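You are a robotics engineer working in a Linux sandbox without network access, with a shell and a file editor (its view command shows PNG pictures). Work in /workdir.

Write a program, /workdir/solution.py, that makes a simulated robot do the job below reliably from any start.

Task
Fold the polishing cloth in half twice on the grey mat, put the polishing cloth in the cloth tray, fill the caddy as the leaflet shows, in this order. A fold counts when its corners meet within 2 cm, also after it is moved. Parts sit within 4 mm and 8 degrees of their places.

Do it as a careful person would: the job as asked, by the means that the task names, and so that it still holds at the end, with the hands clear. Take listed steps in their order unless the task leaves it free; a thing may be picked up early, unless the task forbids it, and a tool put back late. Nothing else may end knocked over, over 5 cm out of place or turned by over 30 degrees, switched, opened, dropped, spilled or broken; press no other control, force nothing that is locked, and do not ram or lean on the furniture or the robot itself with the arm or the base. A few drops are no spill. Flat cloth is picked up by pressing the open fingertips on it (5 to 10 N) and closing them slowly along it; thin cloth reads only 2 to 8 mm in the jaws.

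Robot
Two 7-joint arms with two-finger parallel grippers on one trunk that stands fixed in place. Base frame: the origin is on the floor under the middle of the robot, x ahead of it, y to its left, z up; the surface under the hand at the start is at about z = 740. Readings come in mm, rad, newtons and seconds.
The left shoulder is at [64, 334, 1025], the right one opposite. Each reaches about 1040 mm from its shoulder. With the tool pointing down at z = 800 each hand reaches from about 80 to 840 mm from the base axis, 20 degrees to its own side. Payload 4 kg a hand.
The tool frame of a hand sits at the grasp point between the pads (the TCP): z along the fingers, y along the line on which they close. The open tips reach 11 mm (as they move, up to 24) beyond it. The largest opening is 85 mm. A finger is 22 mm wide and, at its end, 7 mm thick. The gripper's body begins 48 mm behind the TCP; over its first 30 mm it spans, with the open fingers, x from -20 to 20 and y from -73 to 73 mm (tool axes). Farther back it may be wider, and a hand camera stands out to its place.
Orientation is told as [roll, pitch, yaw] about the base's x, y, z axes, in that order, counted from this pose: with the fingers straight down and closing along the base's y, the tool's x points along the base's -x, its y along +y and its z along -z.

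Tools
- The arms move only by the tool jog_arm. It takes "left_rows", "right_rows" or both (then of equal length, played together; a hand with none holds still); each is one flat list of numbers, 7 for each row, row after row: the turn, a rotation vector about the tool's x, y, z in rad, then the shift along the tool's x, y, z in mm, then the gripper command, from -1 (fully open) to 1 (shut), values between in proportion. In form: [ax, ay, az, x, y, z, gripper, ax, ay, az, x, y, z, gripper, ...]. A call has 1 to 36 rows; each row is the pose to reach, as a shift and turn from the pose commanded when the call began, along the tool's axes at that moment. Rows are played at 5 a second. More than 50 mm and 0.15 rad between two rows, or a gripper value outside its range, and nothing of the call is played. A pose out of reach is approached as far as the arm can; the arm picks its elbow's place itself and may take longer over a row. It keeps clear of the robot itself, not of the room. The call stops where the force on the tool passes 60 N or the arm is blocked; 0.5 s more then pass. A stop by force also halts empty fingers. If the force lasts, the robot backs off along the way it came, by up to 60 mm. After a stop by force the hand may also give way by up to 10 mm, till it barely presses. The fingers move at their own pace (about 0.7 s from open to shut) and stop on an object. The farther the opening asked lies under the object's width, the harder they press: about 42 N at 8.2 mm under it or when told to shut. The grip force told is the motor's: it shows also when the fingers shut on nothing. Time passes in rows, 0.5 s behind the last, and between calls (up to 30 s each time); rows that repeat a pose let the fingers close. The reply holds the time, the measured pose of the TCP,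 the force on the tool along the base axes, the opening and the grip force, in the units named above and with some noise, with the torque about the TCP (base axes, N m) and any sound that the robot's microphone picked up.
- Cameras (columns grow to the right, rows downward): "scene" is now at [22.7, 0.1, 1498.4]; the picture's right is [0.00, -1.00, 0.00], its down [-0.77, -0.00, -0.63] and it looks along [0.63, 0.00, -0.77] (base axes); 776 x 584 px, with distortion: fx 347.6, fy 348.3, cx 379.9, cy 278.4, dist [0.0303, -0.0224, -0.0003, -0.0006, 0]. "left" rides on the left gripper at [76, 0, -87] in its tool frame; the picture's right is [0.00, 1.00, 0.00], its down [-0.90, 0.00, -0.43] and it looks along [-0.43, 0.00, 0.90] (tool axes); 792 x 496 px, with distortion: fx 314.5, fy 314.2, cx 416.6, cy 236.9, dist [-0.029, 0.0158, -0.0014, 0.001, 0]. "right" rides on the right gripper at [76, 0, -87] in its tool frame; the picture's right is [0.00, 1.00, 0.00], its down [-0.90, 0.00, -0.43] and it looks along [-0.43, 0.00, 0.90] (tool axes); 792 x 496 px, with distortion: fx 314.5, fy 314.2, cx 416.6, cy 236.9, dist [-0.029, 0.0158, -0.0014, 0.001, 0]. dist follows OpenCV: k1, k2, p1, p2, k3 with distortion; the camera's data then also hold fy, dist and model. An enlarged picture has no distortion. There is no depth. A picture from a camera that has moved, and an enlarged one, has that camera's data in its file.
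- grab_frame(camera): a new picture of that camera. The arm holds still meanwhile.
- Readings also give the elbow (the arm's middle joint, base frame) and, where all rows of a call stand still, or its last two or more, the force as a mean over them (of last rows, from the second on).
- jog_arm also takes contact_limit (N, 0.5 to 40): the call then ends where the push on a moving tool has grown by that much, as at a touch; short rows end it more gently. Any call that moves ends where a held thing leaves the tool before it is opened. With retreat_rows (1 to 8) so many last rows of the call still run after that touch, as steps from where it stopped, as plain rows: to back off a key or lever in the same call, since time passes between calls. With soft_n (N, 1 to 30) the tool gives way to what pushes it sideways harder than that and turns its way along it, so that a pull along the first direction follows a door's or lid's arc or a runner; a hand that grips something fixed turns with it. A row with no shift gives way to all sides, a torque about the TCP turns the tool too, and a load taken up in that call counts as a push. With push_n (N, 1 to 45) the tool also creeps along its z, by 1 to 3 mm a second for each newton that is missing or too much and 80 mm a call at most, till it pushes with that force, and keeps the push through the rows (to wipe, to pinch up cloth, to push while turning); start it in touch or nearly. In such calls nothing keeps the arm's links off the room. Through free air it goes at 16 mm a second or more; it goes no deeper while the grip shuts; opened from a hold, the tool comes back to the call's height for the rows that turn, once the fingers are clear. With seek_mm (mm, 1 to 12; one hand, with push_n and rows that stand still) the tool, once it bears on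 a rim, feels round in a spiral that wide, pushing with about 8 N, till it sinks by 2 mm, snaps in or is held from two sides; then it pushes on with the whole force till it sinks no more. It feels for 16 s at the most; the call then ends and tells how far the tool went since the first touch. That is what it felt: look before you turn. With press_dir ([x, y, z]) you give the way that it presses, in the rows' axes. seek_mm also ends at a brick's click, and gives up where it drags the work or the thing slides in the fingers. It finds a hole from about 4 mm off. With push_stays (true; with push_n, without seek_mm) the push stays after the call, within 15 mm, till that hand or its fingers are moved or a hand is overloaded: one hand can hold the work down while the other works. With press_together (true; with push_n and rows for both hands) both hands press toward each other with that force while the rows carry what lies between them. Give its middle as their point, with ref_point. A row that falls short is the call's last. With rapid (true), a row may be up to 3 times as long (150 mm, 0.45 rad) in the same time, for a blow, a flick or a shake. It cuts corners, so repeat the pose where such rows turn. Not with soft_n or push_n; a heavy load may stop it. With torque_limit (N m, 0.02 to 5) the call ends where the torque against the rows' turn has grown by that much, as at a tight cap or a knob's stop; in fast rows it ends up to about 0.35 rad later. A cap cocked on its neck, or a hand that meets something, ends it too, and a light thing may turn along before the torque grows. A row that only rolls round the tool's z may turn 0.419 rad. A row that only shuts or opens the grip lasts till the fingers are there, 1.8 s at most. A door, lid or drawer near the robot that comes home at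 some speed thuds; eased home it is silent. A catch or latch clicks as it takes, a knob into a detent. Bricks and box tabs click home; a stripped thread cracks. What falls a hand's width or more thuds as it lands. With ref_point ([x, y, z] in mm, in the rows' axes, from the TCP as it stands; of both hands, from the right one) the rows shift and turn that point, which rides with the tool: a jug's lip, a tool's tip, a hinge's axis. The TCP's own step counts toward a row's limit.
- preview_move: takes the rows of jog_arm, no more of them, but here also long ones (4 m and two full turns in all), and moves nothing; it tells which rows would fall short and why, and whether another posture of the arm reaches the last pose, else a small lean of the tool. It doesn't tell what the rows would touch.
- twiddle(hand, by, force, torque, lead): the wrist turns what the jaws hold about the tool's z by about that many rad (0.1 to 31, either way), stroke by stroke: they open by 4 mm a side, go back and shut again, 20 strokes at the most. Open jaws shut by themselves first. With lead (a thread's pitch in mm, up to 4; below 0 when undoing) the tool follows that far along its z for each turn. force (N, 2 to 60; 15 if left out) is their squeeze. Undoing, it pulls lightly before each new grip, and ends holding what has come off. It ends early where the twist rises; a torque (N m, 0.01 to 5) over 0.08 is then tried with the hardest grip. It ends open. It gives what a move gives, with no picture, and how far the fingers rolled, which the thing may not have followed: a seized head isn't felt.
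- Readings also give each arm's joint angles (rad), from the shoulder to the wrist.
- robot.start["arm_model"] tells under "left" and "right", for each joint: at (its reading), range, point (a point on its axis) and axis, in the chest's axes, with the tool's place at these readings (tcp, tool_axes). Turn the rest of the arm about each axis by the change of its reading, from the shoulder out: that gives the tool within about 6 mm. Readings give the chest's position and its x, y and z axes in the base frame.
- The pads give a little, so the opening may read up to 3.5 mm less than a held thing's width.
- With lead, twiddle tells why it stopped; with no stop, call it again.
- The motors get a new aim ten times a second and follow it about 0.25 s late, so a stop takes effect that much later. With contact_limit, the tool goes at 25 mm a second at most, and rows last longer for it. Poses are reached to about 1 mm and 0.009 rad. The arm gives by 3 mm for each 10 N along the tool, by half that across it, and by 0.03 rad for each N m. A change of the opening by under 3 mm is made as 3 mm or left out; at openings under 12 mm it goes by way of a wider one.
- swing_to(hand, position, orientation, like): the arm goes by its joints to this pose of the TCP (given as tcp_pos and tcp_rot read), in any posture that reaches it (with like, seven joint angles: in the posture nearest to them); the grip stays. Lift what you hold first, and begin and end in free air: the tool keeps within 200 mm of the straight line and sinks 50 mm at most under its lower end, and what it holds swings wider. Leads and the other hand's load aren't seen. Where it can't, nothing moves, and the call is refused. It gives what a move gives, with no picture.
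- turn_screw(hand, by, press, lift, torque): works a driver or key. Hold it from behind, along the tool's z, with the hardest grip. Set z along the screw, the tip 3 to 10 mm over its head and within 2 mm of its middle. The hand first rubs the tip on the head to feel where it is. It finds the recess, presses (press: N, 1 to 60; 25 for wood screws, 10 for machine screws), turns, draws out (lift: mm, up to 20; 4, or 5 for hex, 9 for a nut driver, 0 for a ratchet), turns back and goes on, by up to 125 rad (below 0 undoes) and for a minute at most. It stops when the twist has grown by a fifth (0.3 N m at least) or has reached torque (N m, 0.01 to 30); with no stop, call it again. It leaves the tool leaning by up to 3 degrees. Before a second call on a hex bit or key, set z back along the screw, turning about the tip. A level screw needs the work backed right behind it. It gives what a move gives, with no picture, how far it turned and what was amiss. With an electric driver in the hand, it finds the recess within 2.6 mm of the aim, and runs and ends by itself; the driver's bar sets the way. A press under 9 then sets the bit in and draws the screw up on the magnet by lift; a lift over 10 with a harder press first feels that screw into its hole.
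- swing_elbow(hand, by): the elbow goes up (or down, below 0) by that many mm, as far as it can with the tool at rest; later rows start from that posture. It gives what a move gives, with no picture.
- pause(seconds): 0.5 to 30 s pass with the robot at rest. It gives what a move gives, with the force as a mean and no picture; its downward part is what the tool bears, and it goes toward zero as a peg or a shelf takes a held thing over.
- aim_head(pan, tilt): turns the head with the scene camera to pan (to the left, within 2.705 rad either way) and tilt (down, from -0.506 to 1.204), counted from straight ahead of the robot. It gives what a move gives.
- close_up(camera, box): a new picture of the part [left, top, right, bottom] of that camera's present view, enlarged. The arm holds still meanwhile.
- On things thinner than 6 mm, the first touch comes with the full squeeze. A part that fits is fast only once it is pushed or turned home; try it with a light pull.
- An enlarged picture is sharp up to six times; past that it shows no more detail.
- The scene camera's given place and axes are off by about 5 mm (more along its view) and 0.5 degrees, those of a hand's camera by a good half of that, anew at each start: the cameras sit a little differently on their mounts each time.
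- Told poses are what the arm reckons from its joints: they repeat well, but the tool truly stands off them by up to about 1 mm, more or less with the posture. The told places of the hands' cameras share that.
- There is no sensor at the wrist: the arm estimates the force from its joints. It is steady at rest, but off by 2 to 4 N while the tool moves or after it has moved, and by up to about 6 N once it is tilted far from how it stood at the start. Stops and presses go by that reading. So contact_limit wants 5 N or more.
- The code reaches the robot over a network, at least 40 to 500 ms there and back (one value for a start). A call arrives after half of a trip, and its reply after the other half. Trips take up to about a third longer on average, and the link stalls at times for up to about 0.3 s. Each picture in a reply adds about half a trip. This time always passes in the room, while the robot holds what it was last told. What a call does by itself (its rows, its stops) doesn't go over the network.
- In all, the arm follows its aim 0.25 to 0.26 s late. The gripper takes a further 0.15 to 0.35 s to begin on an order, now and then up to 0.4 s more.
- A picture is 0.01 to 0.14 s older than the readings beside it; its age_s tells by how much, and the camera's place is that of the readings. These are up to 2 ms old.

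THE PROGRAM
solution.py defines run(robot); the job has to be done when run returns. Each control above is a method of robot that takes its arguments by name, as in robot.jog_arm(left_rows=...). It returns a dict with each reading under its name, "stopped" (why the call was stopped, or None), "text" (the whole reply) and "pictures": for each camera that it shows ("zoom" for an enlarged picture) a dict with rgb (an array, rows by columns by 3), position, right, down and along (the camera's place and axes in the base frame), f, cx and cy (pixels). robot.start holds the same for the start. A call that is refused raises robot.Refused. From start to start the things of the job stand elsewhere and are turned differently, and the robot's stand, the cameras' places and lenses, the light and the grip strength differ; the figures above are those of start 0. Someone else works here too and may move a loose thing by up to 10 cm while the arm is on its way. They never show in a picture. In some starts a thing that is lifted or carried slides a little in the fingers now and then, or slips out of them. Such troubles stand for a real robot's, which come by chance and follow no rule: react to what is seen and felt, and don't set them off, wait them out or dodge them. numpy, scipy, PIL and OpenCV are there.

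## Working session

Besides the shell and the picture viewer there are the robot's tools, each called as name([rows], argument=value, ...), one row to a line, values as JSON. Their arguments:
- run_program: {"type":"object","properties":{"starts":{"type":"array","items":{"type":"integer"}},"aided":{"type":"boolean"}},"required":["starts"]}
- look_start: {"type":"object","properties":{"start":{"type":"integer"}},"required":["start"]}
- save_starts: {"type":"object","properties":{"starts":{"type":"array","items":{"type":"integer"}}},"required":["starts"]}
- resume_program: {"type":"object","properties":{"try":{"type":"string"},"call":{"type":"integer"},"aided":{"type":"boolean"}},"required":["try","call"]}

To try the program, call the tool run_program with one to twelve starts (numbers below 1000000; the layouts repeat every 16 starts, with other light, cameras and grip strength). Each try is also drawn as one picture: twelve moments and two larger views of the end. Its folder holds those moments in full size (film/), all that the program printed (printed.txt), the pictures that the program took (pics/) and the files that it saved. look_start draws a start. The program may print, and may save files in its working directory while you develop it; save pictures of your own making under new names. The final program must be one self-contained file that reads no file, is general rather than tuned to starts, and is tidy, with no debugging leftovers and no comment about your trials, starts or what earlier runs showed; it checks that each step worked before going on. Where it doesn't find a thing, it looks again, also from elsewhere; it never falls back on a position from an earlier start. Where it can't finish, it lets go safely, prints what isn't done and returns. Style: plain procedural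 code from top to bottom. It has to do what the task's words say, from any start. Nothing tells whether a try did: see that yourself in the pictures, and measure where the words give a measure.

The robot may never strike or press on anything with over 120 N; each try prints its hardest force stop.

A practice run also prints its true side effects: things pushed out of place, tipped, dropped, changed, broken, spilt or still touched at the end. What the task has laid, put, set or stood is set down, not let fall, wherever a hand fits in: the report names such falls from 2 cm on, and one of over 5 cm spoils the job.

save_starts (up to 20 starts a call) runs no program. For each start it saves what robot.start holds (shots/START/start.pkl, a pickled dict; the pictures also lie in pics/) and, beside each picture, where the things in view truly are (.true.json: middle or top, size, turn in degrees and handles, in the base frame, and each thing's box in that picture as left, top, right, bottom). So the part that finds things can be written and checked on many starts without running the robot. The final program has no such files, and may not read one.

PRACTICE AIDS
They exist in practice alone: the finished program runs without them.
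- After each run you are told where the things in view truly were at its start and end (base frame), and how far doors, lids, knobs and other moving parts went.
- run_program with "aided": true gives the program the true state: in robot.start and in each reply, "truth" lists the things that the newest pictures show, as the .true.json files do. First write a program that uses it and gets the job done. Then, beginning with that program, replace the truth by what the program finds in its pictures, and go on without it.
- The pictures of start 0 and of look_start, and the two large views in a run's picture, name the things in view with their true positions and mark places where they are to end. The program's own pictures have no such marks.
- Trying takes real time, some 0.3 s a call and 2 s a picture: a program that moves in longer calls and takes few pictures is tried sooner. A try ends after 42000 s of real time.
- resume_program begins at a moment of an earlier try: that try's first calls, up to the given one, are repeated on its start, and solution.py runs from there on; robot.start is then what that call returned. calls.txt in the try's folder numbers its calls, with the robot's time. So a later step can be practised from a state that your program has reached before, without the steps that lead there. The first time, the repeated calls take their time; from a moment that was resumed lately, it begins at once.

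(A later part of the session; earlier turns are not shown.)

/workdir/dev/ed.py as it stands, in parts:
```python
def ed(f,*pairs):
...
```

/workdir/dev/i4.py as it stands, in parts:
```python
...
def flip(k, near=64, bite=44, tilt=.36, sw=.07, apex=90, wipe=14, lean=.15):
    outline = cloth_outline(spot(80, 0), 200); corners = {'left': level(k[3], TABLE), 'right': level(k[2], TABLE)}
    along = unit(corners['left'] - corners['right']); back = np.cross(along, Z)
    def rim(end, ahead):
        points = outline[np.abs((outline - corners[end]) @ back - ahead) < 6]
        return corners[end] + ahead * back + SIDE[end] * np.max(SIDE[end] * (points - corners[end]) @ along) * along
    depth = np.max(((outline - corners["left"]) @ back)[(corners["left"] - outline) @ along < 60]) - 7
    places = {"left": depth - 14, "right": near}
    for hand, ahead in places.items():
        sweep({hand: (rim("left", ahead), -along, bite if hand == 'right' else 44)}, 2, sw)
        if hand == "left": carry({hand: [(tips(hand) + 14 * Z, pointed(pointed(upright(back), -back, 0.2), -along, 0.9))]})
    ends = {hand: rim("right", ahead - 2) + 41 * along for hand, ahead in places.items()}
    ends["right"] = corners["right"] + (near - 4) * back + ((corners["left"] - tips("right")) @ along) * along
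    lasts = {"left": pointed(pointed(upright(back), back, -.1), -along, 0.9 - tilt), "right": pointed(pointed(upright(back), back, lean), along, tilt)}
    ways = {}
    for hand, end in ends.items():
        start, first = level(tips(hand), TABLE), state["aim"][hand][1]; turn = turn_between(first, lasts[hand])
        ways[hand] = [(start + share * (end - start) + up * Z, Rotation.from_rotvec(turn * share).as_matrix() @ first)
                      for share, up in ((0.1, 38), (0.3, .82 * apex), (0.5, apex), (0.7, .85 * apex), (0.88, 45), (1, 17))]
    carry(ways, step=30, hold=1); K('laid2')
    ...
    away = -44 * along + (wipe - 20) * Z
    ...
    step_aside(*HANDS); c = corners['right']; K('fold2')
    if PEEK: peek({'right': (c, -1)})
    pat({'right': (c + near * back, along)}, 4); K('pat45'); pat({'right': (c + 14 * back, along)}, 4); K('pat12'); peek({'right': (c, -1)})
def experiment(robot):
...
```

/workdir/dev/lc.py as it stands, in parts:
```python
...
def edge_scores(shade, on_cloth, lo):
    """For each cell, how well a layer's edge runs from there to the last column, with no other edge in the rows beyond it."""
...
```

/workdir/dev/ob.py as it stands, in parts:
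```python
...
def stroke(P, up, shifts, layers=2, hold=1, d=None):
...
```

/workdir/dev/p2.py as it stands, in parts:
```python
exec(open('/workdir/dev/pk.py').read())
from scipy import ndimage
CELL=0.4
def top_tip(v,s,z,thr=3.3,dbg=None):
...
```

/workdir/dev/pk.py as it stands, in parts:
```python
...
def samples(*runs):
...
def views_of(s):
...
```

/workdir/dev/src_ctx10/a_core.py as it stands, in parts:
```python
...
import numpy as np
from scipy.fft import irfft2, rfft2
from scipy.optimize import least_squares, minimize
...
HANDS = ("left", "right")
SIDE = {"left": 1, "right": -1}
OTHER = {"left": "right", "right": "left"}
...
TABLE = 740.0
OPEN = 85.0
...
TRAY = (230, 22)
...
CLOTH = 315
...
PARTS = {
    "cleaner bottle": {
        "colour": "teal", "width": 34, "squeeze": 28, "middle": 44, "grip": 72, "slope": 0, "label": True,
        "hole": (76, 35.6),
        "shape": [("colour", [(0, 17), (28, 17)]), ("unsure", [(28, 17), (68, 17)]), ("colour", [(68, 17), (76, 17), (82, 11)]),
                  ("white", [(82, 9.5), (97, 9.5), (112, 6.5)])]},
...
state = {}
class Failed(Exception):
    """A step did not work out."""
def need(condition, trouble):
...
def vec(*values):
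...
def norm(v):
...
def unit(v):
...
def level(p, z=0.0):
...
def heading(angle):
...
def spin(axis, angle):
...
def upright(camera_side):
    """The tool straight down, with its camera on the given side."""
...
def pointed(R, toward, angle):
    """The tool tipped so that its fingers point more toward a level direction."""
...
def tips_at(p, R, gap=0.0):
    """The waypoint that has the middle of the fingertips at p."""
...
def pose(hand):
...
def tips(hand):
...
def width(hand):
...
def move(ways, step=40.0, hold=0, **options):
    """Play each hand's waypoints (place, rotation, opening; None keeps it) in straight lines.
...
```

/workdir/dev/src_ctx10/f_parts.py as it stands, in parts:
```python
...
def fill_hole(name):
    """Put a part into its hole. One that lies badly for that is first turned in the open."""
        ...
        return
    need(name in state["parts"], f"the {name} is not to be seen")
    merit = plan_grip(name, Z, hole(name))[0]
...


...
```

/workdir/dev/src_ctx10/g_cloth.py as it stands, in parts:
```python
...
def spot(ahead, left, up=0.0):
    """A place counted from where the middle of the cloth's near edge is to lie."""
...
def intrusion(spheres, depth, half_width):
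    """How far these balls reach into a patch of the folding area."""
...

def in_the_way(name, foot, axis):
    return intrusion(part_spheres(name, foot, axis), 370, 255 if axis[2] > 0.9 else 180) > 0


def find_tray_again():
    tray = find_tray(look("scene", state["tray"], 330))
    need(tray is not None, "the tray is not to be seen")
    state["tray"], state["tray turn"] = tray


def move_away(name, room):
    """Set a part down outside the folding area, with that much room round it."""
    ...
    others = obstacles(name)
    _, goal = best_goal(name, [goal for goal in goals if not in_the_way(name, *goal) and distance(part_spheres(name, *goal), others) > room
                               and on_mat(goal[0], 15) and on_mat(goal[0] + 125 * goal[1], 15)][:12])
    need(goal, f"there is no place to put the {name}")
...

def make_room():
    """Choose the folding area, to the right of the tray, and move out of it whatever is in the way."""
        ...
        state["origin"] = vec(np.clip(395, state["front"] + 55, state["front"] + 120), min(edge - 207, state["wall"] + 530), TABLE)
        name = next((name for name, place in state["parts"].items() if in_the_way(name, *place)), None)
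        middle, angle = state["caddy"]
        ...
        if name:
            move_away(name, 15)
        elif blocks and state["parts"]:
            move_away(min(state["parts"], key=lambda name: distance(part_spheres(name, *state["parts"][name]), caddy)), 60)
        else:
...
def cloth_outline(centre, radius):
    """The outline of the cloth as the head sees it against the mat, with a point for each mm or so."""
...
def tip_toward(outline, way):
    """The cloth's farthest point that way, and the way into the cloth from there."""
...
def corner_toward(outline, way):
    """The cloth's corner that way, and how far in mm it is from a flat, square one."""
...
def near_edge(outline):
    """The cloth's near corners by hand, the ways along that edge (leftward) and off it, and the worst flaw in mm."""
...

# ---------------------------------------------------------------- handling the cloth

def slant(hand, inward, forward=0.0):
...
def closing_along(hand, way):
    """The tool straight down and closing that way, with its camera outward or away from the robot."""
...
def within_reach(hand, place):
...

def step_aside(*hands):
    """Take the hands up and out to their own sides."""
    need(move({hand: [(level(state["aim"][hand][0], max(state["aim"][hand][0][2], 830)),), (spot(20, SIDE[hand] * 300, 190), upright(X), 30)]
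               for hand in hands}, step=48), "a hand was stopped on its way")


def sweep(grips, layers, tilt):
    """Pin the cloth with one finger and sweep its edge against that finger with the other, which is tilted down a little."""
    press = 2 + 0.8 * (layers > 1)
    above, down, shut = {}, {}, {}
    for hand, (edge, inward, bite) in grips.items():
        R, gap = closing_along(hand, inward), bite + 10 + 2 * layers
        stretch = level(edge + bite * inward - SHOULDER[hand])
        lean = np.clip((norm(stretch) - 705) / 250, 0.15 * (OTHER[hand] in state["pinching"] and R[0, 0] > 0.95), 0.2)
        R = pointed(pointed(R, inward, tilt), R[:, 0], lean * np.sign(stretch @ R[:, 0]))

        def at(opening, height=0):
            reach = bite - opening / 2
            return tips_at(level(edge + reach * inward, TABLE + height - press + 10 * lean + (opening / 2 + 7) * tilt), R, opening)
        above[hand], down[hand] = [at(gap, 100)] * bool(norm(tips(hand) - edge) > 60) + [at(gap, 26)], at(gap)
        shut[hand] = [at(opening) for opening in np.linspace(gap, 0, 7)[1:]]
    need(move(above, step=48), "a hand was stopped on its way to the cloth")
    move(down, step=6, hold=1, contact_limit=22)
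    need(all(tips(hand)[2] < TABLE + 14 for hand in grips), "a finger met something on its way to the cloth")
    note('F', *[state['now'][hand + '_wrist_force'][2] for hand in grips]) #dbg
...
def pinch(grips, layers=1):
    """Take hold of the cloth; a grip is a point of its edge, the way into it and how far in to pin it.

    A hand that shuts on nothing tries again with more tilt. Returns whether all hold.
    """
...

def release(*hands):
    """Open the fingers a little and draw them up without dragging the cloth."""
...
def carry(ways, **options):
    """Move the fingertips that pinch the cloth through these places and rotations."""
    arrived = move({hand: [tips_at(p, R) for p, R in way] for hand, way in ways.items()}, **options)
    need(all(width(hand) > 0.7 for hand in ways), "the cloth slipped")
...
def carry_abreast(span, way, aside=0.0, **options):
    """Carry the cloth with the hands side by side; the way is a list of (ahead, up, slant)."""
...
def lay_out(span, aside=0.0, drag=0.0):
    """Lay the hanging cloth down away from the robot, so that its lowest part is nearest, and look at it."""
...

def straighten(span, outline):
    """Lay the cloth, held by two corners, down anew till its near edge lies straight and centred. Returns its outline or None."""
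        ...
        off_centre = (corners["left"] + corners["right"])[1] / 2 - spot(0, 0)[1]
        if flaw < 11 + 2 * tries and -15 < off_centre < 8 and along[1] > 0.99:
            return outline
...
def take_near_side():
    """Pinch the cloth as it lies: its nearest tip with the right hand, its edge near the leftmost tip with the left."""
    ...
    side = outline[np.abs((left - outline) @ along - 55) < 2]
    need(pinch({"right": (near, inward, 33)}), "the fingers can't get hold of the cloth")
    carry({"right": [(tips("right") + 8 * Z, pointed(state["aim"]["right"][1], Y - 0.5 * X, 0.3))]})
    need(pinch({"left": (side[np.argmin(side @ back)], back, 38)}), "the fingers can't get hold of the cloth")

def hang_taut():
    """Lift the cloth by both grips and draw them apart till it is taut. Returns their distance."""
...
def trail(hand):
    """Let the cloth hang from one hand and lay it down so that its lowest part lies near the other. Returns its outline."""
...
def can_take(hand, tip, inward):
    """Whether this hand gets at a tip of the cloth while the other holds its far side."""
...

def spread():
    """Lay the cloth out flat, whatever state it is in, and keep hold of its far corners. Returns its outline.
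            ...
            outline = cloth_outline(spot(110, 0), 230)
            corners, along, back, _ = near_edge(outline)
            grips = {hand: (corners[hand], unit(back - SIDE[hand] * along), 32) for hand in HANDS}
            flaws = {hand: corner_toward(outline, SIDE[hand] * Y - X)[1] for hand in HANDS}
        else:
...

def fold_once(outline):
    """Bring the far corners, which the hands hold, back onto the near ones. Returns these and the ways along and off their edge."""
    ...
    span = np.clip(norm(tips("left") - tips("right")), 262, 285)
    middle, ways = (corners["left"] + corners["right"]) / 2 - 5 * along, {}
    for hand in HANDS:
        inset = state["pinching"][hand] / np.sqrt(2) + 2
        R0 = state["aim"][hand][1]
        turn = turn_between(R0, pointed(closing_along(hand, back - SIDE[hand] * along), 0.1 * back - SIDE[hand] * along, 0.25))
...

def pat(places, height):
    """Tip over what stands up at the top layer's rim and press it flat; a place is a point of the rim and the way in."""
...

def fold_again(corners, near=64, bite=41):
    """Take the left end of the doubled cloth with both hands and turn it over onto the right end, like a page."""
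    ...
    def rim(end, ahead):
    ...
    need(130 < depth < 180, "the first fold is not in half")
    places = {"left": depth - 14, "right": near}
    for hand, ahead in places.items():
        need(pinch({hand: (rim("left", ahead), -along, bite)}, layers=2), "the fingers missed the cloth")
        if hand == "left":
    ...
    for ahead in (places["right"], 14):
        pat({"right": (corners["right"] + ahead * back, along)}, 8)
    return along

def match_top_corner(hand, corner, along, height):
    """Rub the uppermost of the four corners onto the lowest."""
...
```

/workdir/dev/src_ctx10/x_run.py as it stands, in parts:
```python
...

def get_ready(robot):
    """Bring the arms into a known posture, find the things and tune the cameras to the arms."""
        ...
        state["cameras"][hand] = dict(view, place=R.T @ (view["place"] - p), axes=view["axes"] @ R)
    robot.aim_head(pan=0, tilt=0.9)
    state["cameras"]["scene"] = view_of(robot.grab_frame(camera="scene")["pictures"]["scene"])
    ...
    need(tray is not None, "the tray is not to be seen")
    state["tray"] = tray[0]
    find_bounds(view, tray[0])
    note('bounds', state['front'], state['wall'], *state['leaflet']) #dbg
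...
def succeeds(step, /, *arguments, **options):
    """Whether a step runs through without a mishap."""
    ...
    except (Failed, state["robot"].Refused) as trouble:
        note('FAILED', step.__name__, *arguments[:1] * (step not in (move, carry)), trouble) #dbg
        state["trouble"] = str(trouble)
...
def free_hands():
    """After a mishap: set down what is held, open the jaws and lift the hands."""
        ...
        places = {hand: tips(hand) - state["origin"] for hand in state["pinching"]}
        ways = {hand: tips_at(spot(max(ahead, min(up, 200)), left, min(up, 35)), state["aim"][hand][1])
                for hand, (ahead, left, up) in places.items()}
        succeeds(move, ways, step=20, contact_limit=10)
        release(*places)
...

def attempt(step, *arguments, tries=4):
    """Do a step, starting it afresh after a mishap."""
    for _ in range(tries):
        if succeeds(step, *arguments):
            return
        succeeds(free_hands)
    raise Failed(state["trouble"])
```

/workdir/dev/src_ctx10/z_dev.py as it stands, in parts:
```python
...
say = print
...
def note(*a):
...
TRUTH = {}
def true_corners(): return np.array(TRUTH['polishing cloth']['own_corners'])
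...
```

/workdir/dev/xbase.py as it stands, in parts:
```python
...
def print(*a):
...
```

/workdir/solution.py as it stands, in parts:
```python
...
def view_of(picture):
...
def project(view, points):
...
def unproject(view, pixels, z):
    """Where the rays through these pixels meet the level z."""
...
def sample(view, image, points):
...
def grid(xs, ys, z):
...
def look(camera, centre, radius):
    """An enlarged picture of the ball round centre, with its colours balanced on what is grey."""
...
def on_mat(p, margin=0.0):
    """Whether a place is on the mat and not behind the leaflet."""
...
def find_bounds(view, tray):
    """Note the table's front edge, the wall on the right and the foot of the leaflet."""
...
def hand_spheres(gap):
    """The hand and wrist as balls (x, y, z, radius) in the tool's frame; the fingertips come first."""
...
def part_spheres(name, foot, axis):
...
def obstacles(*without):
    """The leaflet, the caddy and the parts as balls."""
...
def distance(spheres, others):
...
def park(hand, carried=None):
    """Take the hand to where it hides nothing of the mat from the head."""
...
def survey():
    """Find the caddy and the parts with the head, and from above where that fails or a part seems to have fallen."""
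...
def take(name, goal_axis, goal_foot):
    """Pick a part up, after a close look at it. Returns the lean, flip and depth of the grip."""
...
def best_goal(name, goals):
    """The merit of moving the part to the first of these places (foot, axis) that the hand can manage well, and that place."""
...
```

```bash
cd /workdir; cp -r src dev/src_ctx11; cat > /tmp/e1.py <<'EOF'
exec(open('/workdir/dev/ed.py').read())
ed('a_core.py', "from scipy.fft import", "from scipy import ndimage\nfrom scipy.fft import")
ed('g_cloth.py',
('def in_the_way', 'def find_tray_again'), '''def in_the_way(name, foot, axis, half_width):
    """Whether a part lies in the folding area, or stands where the hand over it would knock it."""
    return intrusion(part_spheres(name, foot, axis), 370, 255 if axis[2] > 0.9 else half_width) > 0


def off_rim(p):
    """How far a place is outside the tray's rim; below zero inside it."""
    return np.abs(level(p - state["tray"]) @ spin(Z, state["tray turn"])).max() - TRAY[0] / 2


def ground(p):
    """The point of the mat, or of the tray's bottom, under a place."""
    return level(p, TABLE + 4 * (off_rim(p) < 0))


''',
'def move_away(name, room):', 'def move_away(name, room, half_width):',
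'''    _, goal = best_goal(name, [goal for goal in goals if not in_the_way(name, *goal) and distance(part_spheres(name, *goal), others) > room
                               and on_mat(goal[0], 15) and on_mat(goal[0] + 125 * goal[1], 15)][:12])''',
'''    goals = [(foot, axis) for foot, axis in goals if on_mat(foot, 15) and on_mat(foot + 125 * axis, 15)
             and not in_the_way(name, foot, axis, half_width) and distance(part_spheres(name, foot, axis), others) > room]
    _, goal = best_goal(name, goals[:12])''',
'def make_room():', 'def make_room(half_width):',
'if in_the_way(name, *place)), None)', 'if in_the_way(name, *place, half_width)), None)',
'move_away(name, 15)', 'move_away(name, 15, half_width)',
'''            move_away(min(state["parts"], key=lambda name: distance(part_spheres(name, *state["parts"][name]), caddy)), 60)''',
'''            name = min(state["parts"], key=lambda name: distance(part_spheres(name, *state["parts"][name]), caddy))
            move_away(name, 60, half_width)''',
'''# ---------------------------------------------------------------- handling the cloth
''', '''def edge_scores(shade, on_cloth, faint):
    """For each cell, how well a layer's edge runs from there to the last column, with no other edge in the rows beyond it."""
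    along, across = np.meshgrid(np.arange(-6, 7), np.arange(-6, 7))
    steps = []
    for slope in (0, -0.4, 0.4, -0.8, 0.8):
        u, w = np.array([across - slope * along, along + slope * across]) / np.hypot(1, slope)
        kernel = u * (np.exp(-u ** 2) - 0.085 * np.exp(-u ** 2 / 6)) * np.exp(-w ** 2 / 12)
        step = cv2.filter2D(shade, -1, 2 * kernel / np.abs(kernel).sum())
        steps.append(np.maximum(step, -0.4 * step) * (1 - 0.3 * abs(slope)))
    edge = np.clip((np.max(steps, axis=0) - faint) / (2 * faint), 0, 1) * on_cloth
    beyond = np.maximum.accumulate((edge * (np.argmax(steps, axis=0) < 3))[::-1])[::-1]
    scores = edge - 0.3 - 0.8 * np.pad(beyond[6:], ((0, 6), (0, 0)))
    for column in range(scores.shape[1] - 2, -1, -1):
        scores[:, column] += np.maximum(scores[:, column + 1], ndimage.maximum_filter1d(scores[:, column + 1], 3) - 0.22)
    return scores


def corner_cells(corner, side, height):
    """Points half a mm apart round a near corner; rows and columns both run into the cloth."""
    inside = np.arange(-40, 68, 0.5)
    return corner + grid(inside, -side * inside, height)


def is_cloth(view, cells):
    return sample(view, ((np.abs(view["hue"] - 48) < 20) & (view["saturation"] > 0.17)).astype(np.float32), cells) > 0.5


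def top_corner(views, corner, side, layers):
    """Where the two edges of the top layer meet, as a steep and a flat view agree on it."""
    cells, rises = corner_cells(corner, side, 3 * layers - 1), np.arange(-4, 6 * layers - 3)
    scores = np.zeros(cells.shape[:2]) - np.abs(rises - 2)[:, None, None]
    for view, faint, weight in zip(views, (0.015, 0.025), (0.6, 1)):
        cloth, pixels = is_cloth(view, cells), project(view, cells)
        need(cloth.mean() > 0.1, "the cloth's corner is not to be seen")
        shade = sample(view, np.log(cv2.GaussianBlur(view["rgb"][..., :2].mean(axis=2, dtype=np.float32), (0, 0), 0.7) + 6), cells)
        shade = np.where(cloth, shade, np.minimum(shade, np.median(shade[cloth]) - 0.5))
        shown = ndimage.maximum_filter(cloth, 3) & np.all((pixels > 2) & (pixels + 3 < view["rgb"].shape[1::-1]), axis=-1)
        wedge = np.where(shown, edge_scores(shade, shown, faint) + edge_scores(shade.T, shown.T, faint).T, -500)
        sight = cells[108, 108] - view["place"]
        parallax = 2 * sight[:2] * (1, -side) / sight[2]
        scores += [weight * ndimage.shift(ndimage.maximum_filter(wedge, 3), rise * parallax, order=0, cval=-500) for rise in rises]
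    rise, row, column = np.unravel_index(np.argmax(scores), scores.shape)
    return cells[row, column] + rises[rise] * Z


def lowest_corner(view, corner, side, top):
    """The corner that shows from under the top one near where it is expected; if none does, it lies hidden."""
    cells, inward = corner_cells(corner, side, 1.5), vec(1, -side, 0)
    cloth = ndimage.binary_opening(is_cloth(view, cells), np.ones((3, 3)))
    labels = ndimage.label(cloth)[0]
    cloth = labels == np.argmax(np.bincount(labels[cloth], minlength=1))
    points = cells[cloth & (cv2.GaussianBlur(cloth.astype(np.float32), (0, 0), 5) < 0.4)]
    covered = unproject(view, project(view, top), corner[2] + 1.5)
    points = points[(np.linalg.norm(points - corner, axis=1) < 22) & (np.linalg.norm(points - covered, axis=1) > 5)]
    if len(points):
        return ground(points[np.argmin(points @ inward)] - 1.5 * inward)
    return corner + inward * np.maximum(inward * (top - corner), 0)


# ---------------------------------------------------------------- handling the cloth
''',
('def step_aside', 'def sweep'), '''def step_aside(*hands):
    """Take the hands up and out to their own sides."""
    ways = {}
    for hand in hands:
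        p = state["aim"][hand][0]
        ways[hand] = [(level(p, max(p[2], 860)),), (spot(20, SIDE[hand] * 300, 190), upright(X), 30)]
    need(move(ways, step=48), "a hand was stopped on its way")


def kept_clear(p, R):
    """The waypoint that has the shut fingertips at p, with the tool set more upright if it would touch something."""
    def room(waypoint):
        own = hand_spheres(0)
        own[:, :3] = waypoint[0] + own[:, :3] @ waypoint[1].T
        return min(distance(own[8:], obstacles()), 12)

    lean = np.cross(R[:, 2], -Z)
    return max((tips_at(p, spin(lean, share * np.arcsin(norm(lean))) @ R) for share in (0, 0.25, 0.5, 0.75, 1)), key=room)


''',
'''            reach = bite - opening / 2
            return tips_at(level(edge + reach * inward, TABLE + height - press + 10 * lean + (opening / 2 + 7) * tilt), R, opening)''',
'''            up = height - press + 10 * lean + (opening / 2 + 7) * tilt
            return tips_at(ground(edge) + (bite - opening / 2) * inward + up * Z, R, opening)''',
'need(all(tips(hand)[2] < TABLE + 14 for hand in grips)', 'need(all(tips(hand)[2] < ground(tips(hand))[2] + 14 for hand in grips)',
('    A hand that shuts on nothing tries', 'def release'), '''    A hand that gets too little of it tries again with more tilt.
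    """
    tilt = 0.012 if layers == 1 else 0.07
    for more, enough in ((0, 1.35), (0.02, 1.35), (0.035, 0.9)):
        sweep(grips, layers, tilt + more)
        grips = {hand: (edge, inward, bite + 3) for hand, (edge, inward, bite) in grips.items() if width(hand) < enough}
        if not grips:
            return
        move({hand: [(state["aim"][hand][0] + 3 * Z, None, 24), (state["aim"][hand][0] + 20 * Z,)] for hand in grips}, step=10)
    raise Failed("the fingers can't get hold of the cloth")


''',
'[tips_at(p, R) for p, R in way] for hand, way in ways.items()}, **options)', '[kept_clear(p, R) for p, R in way] for hand, way in ways.items()}, **options)',
'def straighten(span, outline):', 'def straighten(span, outline, tolerance):',
'flaw < 11 + 2 * tries', 'flaw < tolerance + 2 * tries',
'''need(pinch({"right": (near, inward, 33)}), "the fingers can't get hold of the cloth")''', 'pinch({"right": (near, inward, 33)})',
'''need(pinch({"left": (side[np.argmin(side @ back)], back, 38)}), "the fingers can't get hold of the cloth")''', 'pinch({"left": (side[np.argmin(side @ back)], back, 38)})',
('def spread():', 'def fold_once'), '''def fingers_fit(tip, inward):
    """Whether the open fingers can come down on either side of this tip of the cloth."""
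    outer, inner = tip - 16 * inward, tip + 36 * inward
    fingers = np.array([[*p + up * Z, radius] for p in (outer, inner) for up, radius in ((12, 14), (60, 25), (110, 55))])
    return (distance(fingers, obstacles()) > 0 and min(outer[0], inner[0]) > state["front"] + 4
            and off_rim(outer) * off_rim(inner) > 0 and min(abs(off_rim(outer) + 2), abs(off_rim(inner) + 2)) > 10)


def best_tip(outline, angles, cost):
    """Of the cloth's tips in these directions, the cheapest that is like a corner. Returns it, the way in and its flaw."""
    options = [(*tip_toward(outline, heading(angle)), corner_toward(outline, heading(angle))[1]) for angle in angles]
    return min(options, key=lambda option: min(option[2], 60) + cost(*option[:2]) + 100 * (not fingers_fit(*option[:2])))


def lowest_tip(hand, outline):
    """The corner that hung lowest and now lies nearest, for this hand to take."""
    return best_tip(outline, np.pi + np.linspace(-0.8, 0.8, 5), lambda tip, inward: tip[0] / 4 + 25 * (not can_take(hand, tip, inward)))


def take_any_tip():
    """Pinch a tip of the cloth wherever it has come to lie, then its lowest one with the other hand. Returns the first hand."""
    def cost(tip, inward):
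        missed = sum(norm(tip - earlier) < 25 for earlier in state["tips tried"])
        return norm(tip - spot(100, 0)) / 10 + 60 * missed + 200 * (not any(within_reach(hand, tip + 32 * inward) for hand in HANDS))

    for hand in HANDS:
        park(hand)
    tip, inward, _ = best_tip(cloth_outline(spot(150, 60), 420), np.arange(16) * np.pi / 8, cost)
    hand = "left" if tip[1] > 0 else "right"
    state["tips tried"].append(tip)
    step_aside(*HANDS)
    pinch({hand: (tip, inward, 32)})
    carry({hand: [(tips(hand) + 110 * Z, state["aim"][hand][1])]})
    pinch({OTHER[hand]: (*lowest_tip(OTHER[hand], trail(hand))[:2], 32)})
    return hand


def spread():
    """Lay the cloth out flat, whatever state it is in, and keep hold of its far corners. Returns its outline.

    Whichever way a cloth hangs, its lowest point is a corner. So each hand in turn takes the lowest point,
    till they hold the two ends of one edge.
    """
    if "tips tried" in state:
        hand = take_any_tip()
    else:
        hand, state["tips tried"] = "right", []
        take_near_side()
    by_corner = dict.fromkeys(HANDS, False)
    for rounds in range(9):
        span = hang_taut()
        outline = lay_out(span, drag=30 * (255 < span < 308))
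        corners, along, back, flaw = near_edge(outline)
        open_wide = span < 310 and along[1] > 0.9 and flaw < 20
        if 255 < span < 308 and along[1] > 0.9 and flaw < (45 if span > 275 or all(by_corner.values()) else 12):
            if min(corner[0] for corner in corners.values()) < spot(16, 0)[0]:
                outline, open_wide = straighten(span, outline, 11 + max(rounds - 3, 0)), True
                if outline is not None:
                    return outline
        if open_wide:
            carry_abreast(span, [(235, 36, 0.2)])
            release(*HANDS)
            step_aside(*HANDS)
            outline = cloth_outline(spot(110, 0), 230)
            corners, along, back, _ = near_edge(outline)
            grips = {hand: (corners[hand], unit(back - SIDE[hand] * along), 32) for hand in HANDS}
            flaws = {hand: corner_toward(outline, SIDE[hand] * Y - X)[1] for hand in HANDS}
        else:
            if by_corner[hand] and not can_take(hand, *lowest_tip(hand, outline)[:2]):
                hand = OTHER[hand]
            if span <= 330:
                carry_abreast(span, [(240, 48, 0.6)])
            release(hand)
            if not can_take(hand, *lowest_tip(hand, outline)[:2]):
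                outline = trail(OTHER[hand])
            tip, inward, flaw = lowest_tip(hand, outline)
            grips, flaws = {hand: (tip, inward, 32)}, {hand: flaw}
            note('tip', hand, tip - state['origin'], inward, flaws[hand]) #dbg
            hand = OTHER[hand]
        pinch(grips)
        by_corner.update({hand: flaw < 14 and width(hand) < 3.6 for hand, flaw in flaws.items()})
    raise Failed("the cloth won't lie flat")


''',
'''    corners, along, back, _ = near_edge(outline)
    span = np.clip(norm(tips("left")''', '''    corners, along, back, _ = near_edge(outline)
    tag('flat') #dbg
    span = np.clip(norm(tips("left")''',
'/ 2 - 5 * along, {}', '/ 2 - 12 * along, {}',
'/ np.sqrt(2) + 2\n', '/ np.sqrt(2) + 1 + 5 * SIDE[hand]\n',
('def pat(', 'def fold_again'), '''def finger_way(hand, places, layers, heights):
    """Waypoints for the shut fingertips, straight down, at these heights over that many layers of cloth."""
    R = upright(state["aim"][hand][1][:, 0])
    return [tips_at(ground(place) + (2 * layers + up) * Z, R) for place, up in zip(places, heights)]


def pat(places, layers):
    """Tip over what stands up at the top layer's rim and press it flat; a place is a point of the rim and the way in."""
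    def way(insides, heights):
        return {hand: finger_way(hand, place + np.outer(insides, inward), layers, heights) for hand, (place, inward) in places.items()}

    need(move(way((42, 42), (60, 25)), step=48), "a hand was stopped on its way to the cloth")
    move(way((40, 12, 8, 8), (13, 11, 6, -3.5)), step=10, hold=1)
    note('F', *[state['now'][hand + '_wrist_force'][2] for hand in places]) #dbg
    move(way((8, 8), (15, 50)))


def rub(strokes, layers):
    """Draw the top layer along with the shut fingertips; a stroke is a place and a shift. Short ones are left out."""
    def way(shares, heights):
        return {hand: finger_way(hand, place + np.outer(shares, shift), layers, heights) for hand, (place, shift) in strokes.items()}

    strokes = {hand: stroke for hand, stroke in strokes.items() if norm(stroke[1]) > 3.5}
    if strokes:
        note('rub', *[x for hand, (p, s) in strokes.items() for x in (hand, p - state['origin'], s)]) #dbg
        need(move(way((0, 0), (70, 30)), step=48), "a hand was stopped on its way to the cloth")
        move(way((0, 0, 0, 1), (10, -2, -2, -2)), step=8, hold=1)
        note('F', *[state['now'][hand + '_wrist_force'][2] for hand in strokes]) #dbg
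        move(way((1, 1), (15, 60)), step=45)


def peek(places, layers):
    """Look aslant at near corners of the cloth; a place is a corner and its side. Returns where the top layer's and the lowest lie."""
    views, seen = {hand: [] for hand in places}, {}
    for out, up, tip in ((65, 180, 0), (125, 150, 0.12)):
        ways, centres = {}, {}
        for hand, (corner, side) in places.items():
            outward, centres[hand] = heading(2.1 * side), corner + vec(12, -8 * side, 2 * layers)
            R = pointed(upright(outward), -outward, tip)
            ways[hand] = (centres[hand] + out * outward + up * Z - R @ state["cameras"][hand]["place"], R, OPEN)
        need(move(ways, step=48, hold=1), "a hand was stopped on its way")
        for hand in places:
            views[hand].append(look(hand, centres[hand], 58))
    for hand, (corner, side) in places.items():
        top = top_corner(views[hand], corner, side, layers)
        seen[hand] = ground(top), lowest_corner(views[hand][0], corner, side, top)
        peeked(hand, corner, side, layers, top, seen[hand][1]) #dbg
    return seen


def match_corners(corners, along, back):
    """Rub the top layer till its corners lie on the two below, a little to the right for the turn that follows. Returns the lower two."""
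    inward = {hand: unit(back - SIDE[hand] * along) for hand in HANDS}
    pat({hand: (corners[hand], inward[hand]) for hand in HANDS}, 2)
    for tries in range(6):
        seen = peek({hand: (corners[hand], SIDE[hand]) for hand in HANDS}, 2)
        tops, corners = ({hand: seen[hand][layer] for hand in HANDS} for layer in (0, 1))
        errors = {hand: corners[hand] - (9 + 3 * SIDE[hand]) * along - tops[hand] for hand in HANDS}
        note('errors', *errors.values()) #dbg
        need(max(map(norm, errors.values())) < 60, "the first fold is far out")
        left, right = (errors[hand] @ along for hand in HANDS)
        aside, stretch = 0.4 * left + 0.6 * right, max(left - right - 8, 0) / 2
        if max(abs(aside), stretch, *(abs(error @ back) for error in errors.values())) < 4.5 + 1.5 * tries:
            return corners
        behind = {hand: max(errors[hand] @ back, 0) * back for hand in HANDS}
        outward = {hand: 1.2 * max(SIDE[hand] * aside + stretch, 0) * SIDE[hand] * along + min(errors[hand] @ back, 0) * back for hand in HANDS}
        rub({hand: (tops[hand] + 110 * back - 22 * SIDE[hand] * along, 1.3 * behind[hand]) for hand in HANDS}, 2)
        rub({hand: (tops[hand] + behind[hand] + 28 * inward[hand], outward[hand]) for hand in HANDS}, 2)
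    raise Failed("the corners of the first fold won't meet")


''',
'def fold_again(corners, near=64, bite=41):', 'def fold_again(corners):',
'"right": near}', '"right": 64}',
'''need(pinch({hand: (rim("left", ahead), -along, bite)}, layers=2), "the fingers missed the cloth")''', 'pinch({hand: (rim("left", ahead), -along, 40)}, layers=2)',
'along)}, 8)', 'along)}, 4)',
('def match_top_corner', None), '''def match_top_corner(hand, corner, along):
    """Rub the uppermost of the four corners onto the lowest."""
    back = np.cross(along, Z)
    diagonal = unit(along + back)
    for tries in range(6):
        top, lowest = peek({hand: (corner, -1)}, 4)[hand]
        if tries == 0 and off_rim(corner) < 0:
            corner = lowest
        error = corner + 2 * back + 2 * along - top
        note('error', error) #dbg
        need(norm(error) < 60, "the second fold is far out")
        if norm(error) < 6 + 1.5 * tries:
            return
        inward = max(error @ along, 0) * along + max(error @ back, 0) * back
        rub({hand: (top + 100 * unit(inward) + 25 * diagonal, 1.2 * inward)}, 4)
        rub({hand: (top + inward + 30 * diagonal, error - inward)}, 4)
        pat({hand: (corner, diagonal)}, 4)
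    raise Failed("the corners of the second fold won't meet")


def folded_outline():
    """Look at the tray and the cloth with the hands out of the way, and check that the cloth is a square of half its size."""
    step_aside(*HANDS)
    need(move({"left": (spot(-20, 480, 200),)}), "a hand was stopped on its way")
    find_tray_again()
    outline = cloth_outline(spot(80, 130), 280)
    sides = cv2.minAreaRect(outline[:, :2].astype(np.float32))[1]
    note('square', np.array(sides), max(map(off_rim, outline)), min(map(off_rim, outline))) #dbg
    need(all(0.44 < side / CLOTH < 0.62 for side in sides), "the cloth has come unfolded")
    return outline


def draw_into_tray(outline):
    """Take the folded cloth by its last crease and draw it over the rim into the tray."""
    far, near = (corner_toward(outline, Y + side * X)[0] for side in (1, -1))
    crease = outline[np.argmin(np.linalg.norm(outline - (far + near) / 2 + 5 * X, axis=1))]
    pinch({"left": (crease, np.cross(unit(far - near), Z), 28)}, layers=3)
    left = heading(state["tray turn"] + np.pi / 2)
    R, end = pointed(closing_along("left", left), -left, 0.5), state["tray"] + 67 * left
    way = [tips("left") + vec(20, 10, 30), end - 190 * left + 70 * Z, end - 60 * left + 70 * Z, end + 20 * Z]
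    carry({"left": [(p, R) for p in way]}, step=25, hold=1)
    release("left")


def put_in_tray():
    """Move the folded cloth into the tray and see that its corners still meet there."""
    for _ in range(4):
        outline = folded_outline()
        if max(map(off_rim, outline)) < 0:
            match_top_corner("left", ground(corner_toward(outline, -X - Y)[0]), heading(state["tray turn"] + np.pi / 2))
            need(max(map(off_rim, folded_outline())) < 0, "the cloth lies on the tray's rim")
            return
        need(min(map(off_rim, outline)) > 10, "the cloth lies on the tray's rim")
        if not succeeds(draw_into_tray, outline):
            free_hands()
    raise Failed("the cloth won't go into the tray")


def fold_cloth():
    """Spread the cloth, fold it twice and put it in the tray."""
    if not succeeds(attempt, make_room, 215, tries=3):
        attempt(make_room, 180)
    note('origin', state['origin'], state['front']) #dbg
    corners = match_corners(*fold_once(spread()))
    tag('once') #dbg
    match_top_corner("right", corners["right"], fold_again(corners))
    tag('twice') #dbg
    put_in_tray()
    tag('tray') #dbg
''')
ed('x_run.py',
('def get_ready', '    robot.aim_head'), '''def note_start(robot):
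    """Take in the first readings."""
    start = robot.start
    state.update(robot=robot, now=start, arms=start["arm_model"], gap=dict.fromkeys(HANDS, OPEN), held=None, pinching={},
                 parts={}, seated=set(), tried=[], cameras={}, fix=dict.fromkeys((*HANDS, "scene"), np.zeros(6)))
    state["aim"], state["caddy shift"] = {hand: pose(hand) for hand in HANDS}, np.zeros(3)
    for hand in HANDS:
        view, (p, R) = view_of(start["pictures"][hand]), pose(hand)
        state["cameras"][hand] = dict(view, place=R.T @ (view["place"] - p), axes=view["axes"] @ R)


def get_ready():
    """Bring the arms into a known posture, find the things and tune the cameras to the arms."""
    robot = state["robot"]
''',
'''    state["tray"] = tray[0]
    find_bounds(view, tray[0])''', '''    state["tray"], state["tray turn"] = tray
    find_bounds(view, tray[0])''',
'*arguments[:1] * (step not in (move, carry))', '*arguments[:1] * (step is fill_hole)',
('        ways = {hand: tips_at(spot(max(ahead', '        succeeds(move, ways'), '''        ways = {hand: kept_clear(spot(max(ahead, min(up, 220)), left * (0.7 if up > 150 else 1), min(up, 35)), state["aim"][hand][1])
                for hand, (ahead, left, up) in places.items()}
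''',
('def attempt', None), '''def attempt(step, *arguments, tries=4):
    """Do a step, starting it afresh after a mishap."""
    for _ in range(tries):
        if succeeds(step, *arguments):
            return
        succeeds(free_hands)
    raise Failed(state["trouble"])


def fill_caddy():
    """Put the parts into their holes in the leaflet's order, and check that all of them are in."""
    for name in PARTS:
        if name not in state["seated"]:
            attempt(fill_hole, name, tries=6)
            survey()
            need(name in state["seated"] and name not in state["parts"], f"the {name} is not in its hole")
    need(len(state["seated"]) == len(PARTS), "a part has come out of its hole")


def run(robot):
    note_start(robot)
    steps = [("find the things", get_ready, 3), ("fold the cloth twice and put it in the tray", fold_cloth, 7),
             ("put the caddy back", return_caddy, 3), ("fill the caddy", fill_caddy, 3)]
    while steps and succeeds(attempt, steps[0][1], tries=steps[0][2]):
        del steps[0]
    if steps:
        print(f"Stopped because {state['trouble']}. Not done: {'; '.join(title for title, _, _ in steps)}.")
        if "origin" in state:
            succeeds(return_caddy)
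            succeeds(free_hands)
    else:
        print("The cloth lies folded twice in the tray and the caddy is filled.")
    for hand in HANDS:
        if "leaflet" in state and "caddy" in state:
            succeeds(park, hand)
''')
EOF
python3 /tmp/e1.py && cat >> src/z_dev.py <<'EOF'
def tag(name):
    if not TRUTH: note('K', name); return
    k = true_corners(); note('K', name, k - state['origin'], TRUTH['polishing cloth']['top_z'] - 740, round(cdist(k, k).max(), 1))
    if name == 'flat':
        far = np.argsort(-k[:, 2] - k[:, 0])
        state['want'] = {s: [max(part, key=lambda i: s * k[i, 1]) for part in (far[:2], far[2:])] for s in (1, -1)}
    if name == 'once': state['want'] = {-1: (state['want'][1][1], state['want'][-1][1])}
    if name == 'tray': say('spread', round(cdist(k, k).max(), 1))
def peeked(hand, corner, side, layers, top, low):
    o = state['origin']; t = ''
    if TRUTH:
        k = true_corners(); w = state['want'][side]; t = ('err', top - k[w[0]], (low - k[w[1]])[:2], 'mem', (corner - k[w[1]])[:2], 'rel', k - k[w[1]], list(map(int, w)), round(cdist(k, k).max()))
    note('P', hand[0], layers, top - o, (low - o)[:2], *t)
    with open('peeks.pkl', 'ab') as f: pickle.dump(dict(n=state['robot'].n, hand=hand, corner=corner, side=side, layers=layers, top=top, low=low, k=true_corners() if TRUTH else None, want=state.get('want', {}).get(side)), f)
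EOF
dev/build.sh; python3 -m pyflakes solution.py 2>&1 | head; cat dev/pk.py dev/pk_make.py dev/lg.sh; grep -n "def \|^import\|^exec" dev/fake.py | head -20
```

```text
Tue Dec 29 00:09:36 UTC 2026
python3.13: No module named pyflakes
exec(open('/workdir/dev/dl.py').read())
import pickle
def samples(*runs):
    S=[s for r in runs for s in pickle.load(open(f'/workdir/dev/pk_{r}.pkl','rb')) if s['want'] is not None]
    return S
def views_of(s):
    return [develop(corrected(view_of(dict(p,rgb=cv2.imdecode(p['rgb'],1))),f)) for p,f in s['pics']]
# pk_make RUN... -> dev/pk_RUN.pkl : peek samples
exec(open('/workdir/dev/dl.py').read())
import pickle
for run in sys.argv[1:]:
    S=[]
    for st in starts(run):
        L=[e for e in load(run,st) if 'pic' in e and 'peek' in e['who']]
        for hand in HANDS:
            P=[e for e in L if e['kw']['camera']==hand]
            two=int(run)>=27
            for grp in (zip(P[::2],P[1::2]) if two else zip(P)):
                e=grp[-1]; s=pickle.loads(e['state'])
                stage=1 if 'match_corners' in e['who'] else 2 if hand=='right' else 3
                side=SIDE[hand] if stage==1 else -1; height={1:4,2:8,3:12}[stage]
                T=[t for t in e['r'].get('truth',[]) if t['name']=='polishing cloth']
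                if not T: print('no truth',st,e['n']); continue
                k=np.array(T[0]['own_corners']); v=V(e)
                corner=level(v['place']-125*heading(2.1*side)-12*X+8*side*Y,TABLE)
                S.append(dict(run=run,st=st,n=e['n'],hand=hand,stage=stage,side=side,height=height,k=k,want=s['want'][side] if side in s['want'] else None,corner=corner,
                     pics=[(g['pic'],g['fix'][hand]) for g in grp],parts=s['parts']))
    pickle.dump(S,open(f'/workdir/dev/pk_{run}.pkl','wb')); print(run,len(S))
    for s in S:
        if s['want'] is not None and run=='027':
            t,b=s['k'][s['want'][0]],s['k'][s['want'][1]]; f=vec(1,-s['side'],1)
            print(s['st'],s['n'],s['stage'],s['hand'][0],'top-bot',np.round((t-b)*f),'bot-mem',np.round((b-s['corner'])*f))
#!/bin/bash
# lg.sh RUN START... : the notes of a try
r=$1; shift
for s in "$@"; do echo "== $s"; awk '/^#/{n=$1; next} /^(go|part|caddy \[|tray \[|seated|truth|handcal|bounds|calib|F |  )/{next} {print n, substr($0,1,170)}' /workdir/runs/${r}_start$s/out.txt; done
1:exec(open('/workdir/dev/dl.py').read())
2:import pickle,traceback
8:    def __init__(s,F,E):
15:    def ik(s,h,p,R,n=3):
20:    def reply(s):
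25:    def swing_elbow(s,hand,by):
27:    def jog_arm(s,**kw):
54:def poly(*c):
56:def note(*a): pass
57:def snap(*a): pass
58:def find_tray_again(): pass
60:def cloth_outline(c,r): return Q.pop(0) if len(Q)>1 else Q[0]
61:def report(all_):
67:    def layer_corners(v,c,side,h): return c+(ERR.pop(0) if ERR else -(5.5+2.5*side)*Y*(h==4)),c
68:    def succeeds(f,*a,**k): f(*a,**k); return True
74:        def apex(x,y,a): u=heading(a+np.pi/4)*200; w=heading(a-np.pi/4)*200; return poly((x,y),(x+u[0],y+u[1]),(x+w[0],y+w[1]))
```

```bash
cd /workdir; cat > /tmp/e2.py <<'EOF'
exec(open('/workdir/dev/ed.py').read())
ed('f_parts.py', '''    survey()
    if name in state["seated"]:
        return
    need(name in state["parts"], f"the {name} is not to be seen")''', '''    need(name in state["parts"], f"the {name} is not to be seen")''')
ed('x_run.py', ('def fill_caddy', 'def run('), '''def fill_caddy():
    """Put the parts into their holes in the leaflet's order, looking after each at what is in."""
    for _ in range(8):
        survey()
        missing = [name for name in PARTS if name not in state["seated"]]
        if not missing:
            return
        fill_hole(missing[0])
    raise Failed(f"the {missing[0]} won't stay in its hole")


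''', '("fill the caddy", fill_caddy, 3)', '("fill the caddy", fill_caddy, 12)',
'*arguments[:1] * (step is fill_hole), ', '')
EOF
python3 /tmp/e2.py; dev/build.sh
cat > dev/undef.py <<'EOF'
import ast,builtins,sys,symtable
src=open('/workdir/solution.py').read(); t=symtable.symtable(src,'s','exec')
G={s.get_name() for s in t.get_symbols() if s.is_assigned() or s.is_imported() or s.is_namespace()}; used=set()
def w(b):
    for s in b.get_symbols():
        if s.is_global() and s.is_referenced():
            used.add(s.get_name())
            if s.get_name() not in G and not hasattr(builtins,s.get_name()): print('undefined',s.get_name(),'in',b.get_name())
    for c in b.get_children(): w(c)
w(t); print('unused',G-used); print('longest',max(map(len,src.split('\n'))),'lines',src.count('\n'))
EOF
python3 dev/undef.py; cat dev/dl.py | head -12
cat > /tmp/t1.py <<'EOF'
exec(open('/workdir/dev/pk.py').read())
S=[s for s in samples('027') if norm(s['k'][s['want'][0]]-s['corner'])<55]
R=[]
for s in S[::2]:
    V_=views_of(s); fl=4*(s['stage']==3); f=vec(1,-s['side'],1); state['tray']=vec(0,0,0); state['tray turn']=0
    c=s['corner']+fl*Z; t0=time.time(); top=top_corner(V_,c,s['side'],2 if s['stage']==1 else 4); low=lowest_corner(V_[0],c,s['side'],top)
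    t,b=s['k'][list(s['want'])]; R.append((*(top-t)*f,*((low-b)*f)[:2],time.time()-t0))
R=np.array(R); print(len(R),np.median(R,axis=0).round(1),np.percentile(np.linalg.norm(R[:,:2],axis=1),[50,75,90]).round(1))
EOF
sed -i '1a import time' /tmp/t1.py; python3 /tmp/t1.py
```

```text
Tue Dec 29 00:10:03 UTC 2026
unused {'run', 'snap', 'variant', 'LOG', 'sys'}
longest 241 lines 1831
import sys,importlib; sys.path.insert(0,'/workdir'); sys.path.insert(0,'/workdir/dev')
import glob
exec(''.join(open(f).read() for f in sorted(glob.glob('/workdir/src/[a-y]_*.py'))),globals())
from logs import load,starts,pic,tr
from montage import montage
from truth import truth
def note(*a): print(*[np.round(x,2) if isinstance(x,(float,np.ndarray)) else x for x in a])
def V(e): return view_of(pic(e))
def bgr(v): return np.ascontiguousarray(v['rgb'][...,::-1])
def show(ims,cols=3,scale=1,lab=None): montage(ims,cols,'/workdir/view/a.png',scale,lab)
def VV(e):
    v=V(e); f=e.get('fix',{}).get(e['kw']['camera'])
43 [-1.1 -1.3  2.   0.8  0.   0.3] [ 2.5  5.  15.6]
```

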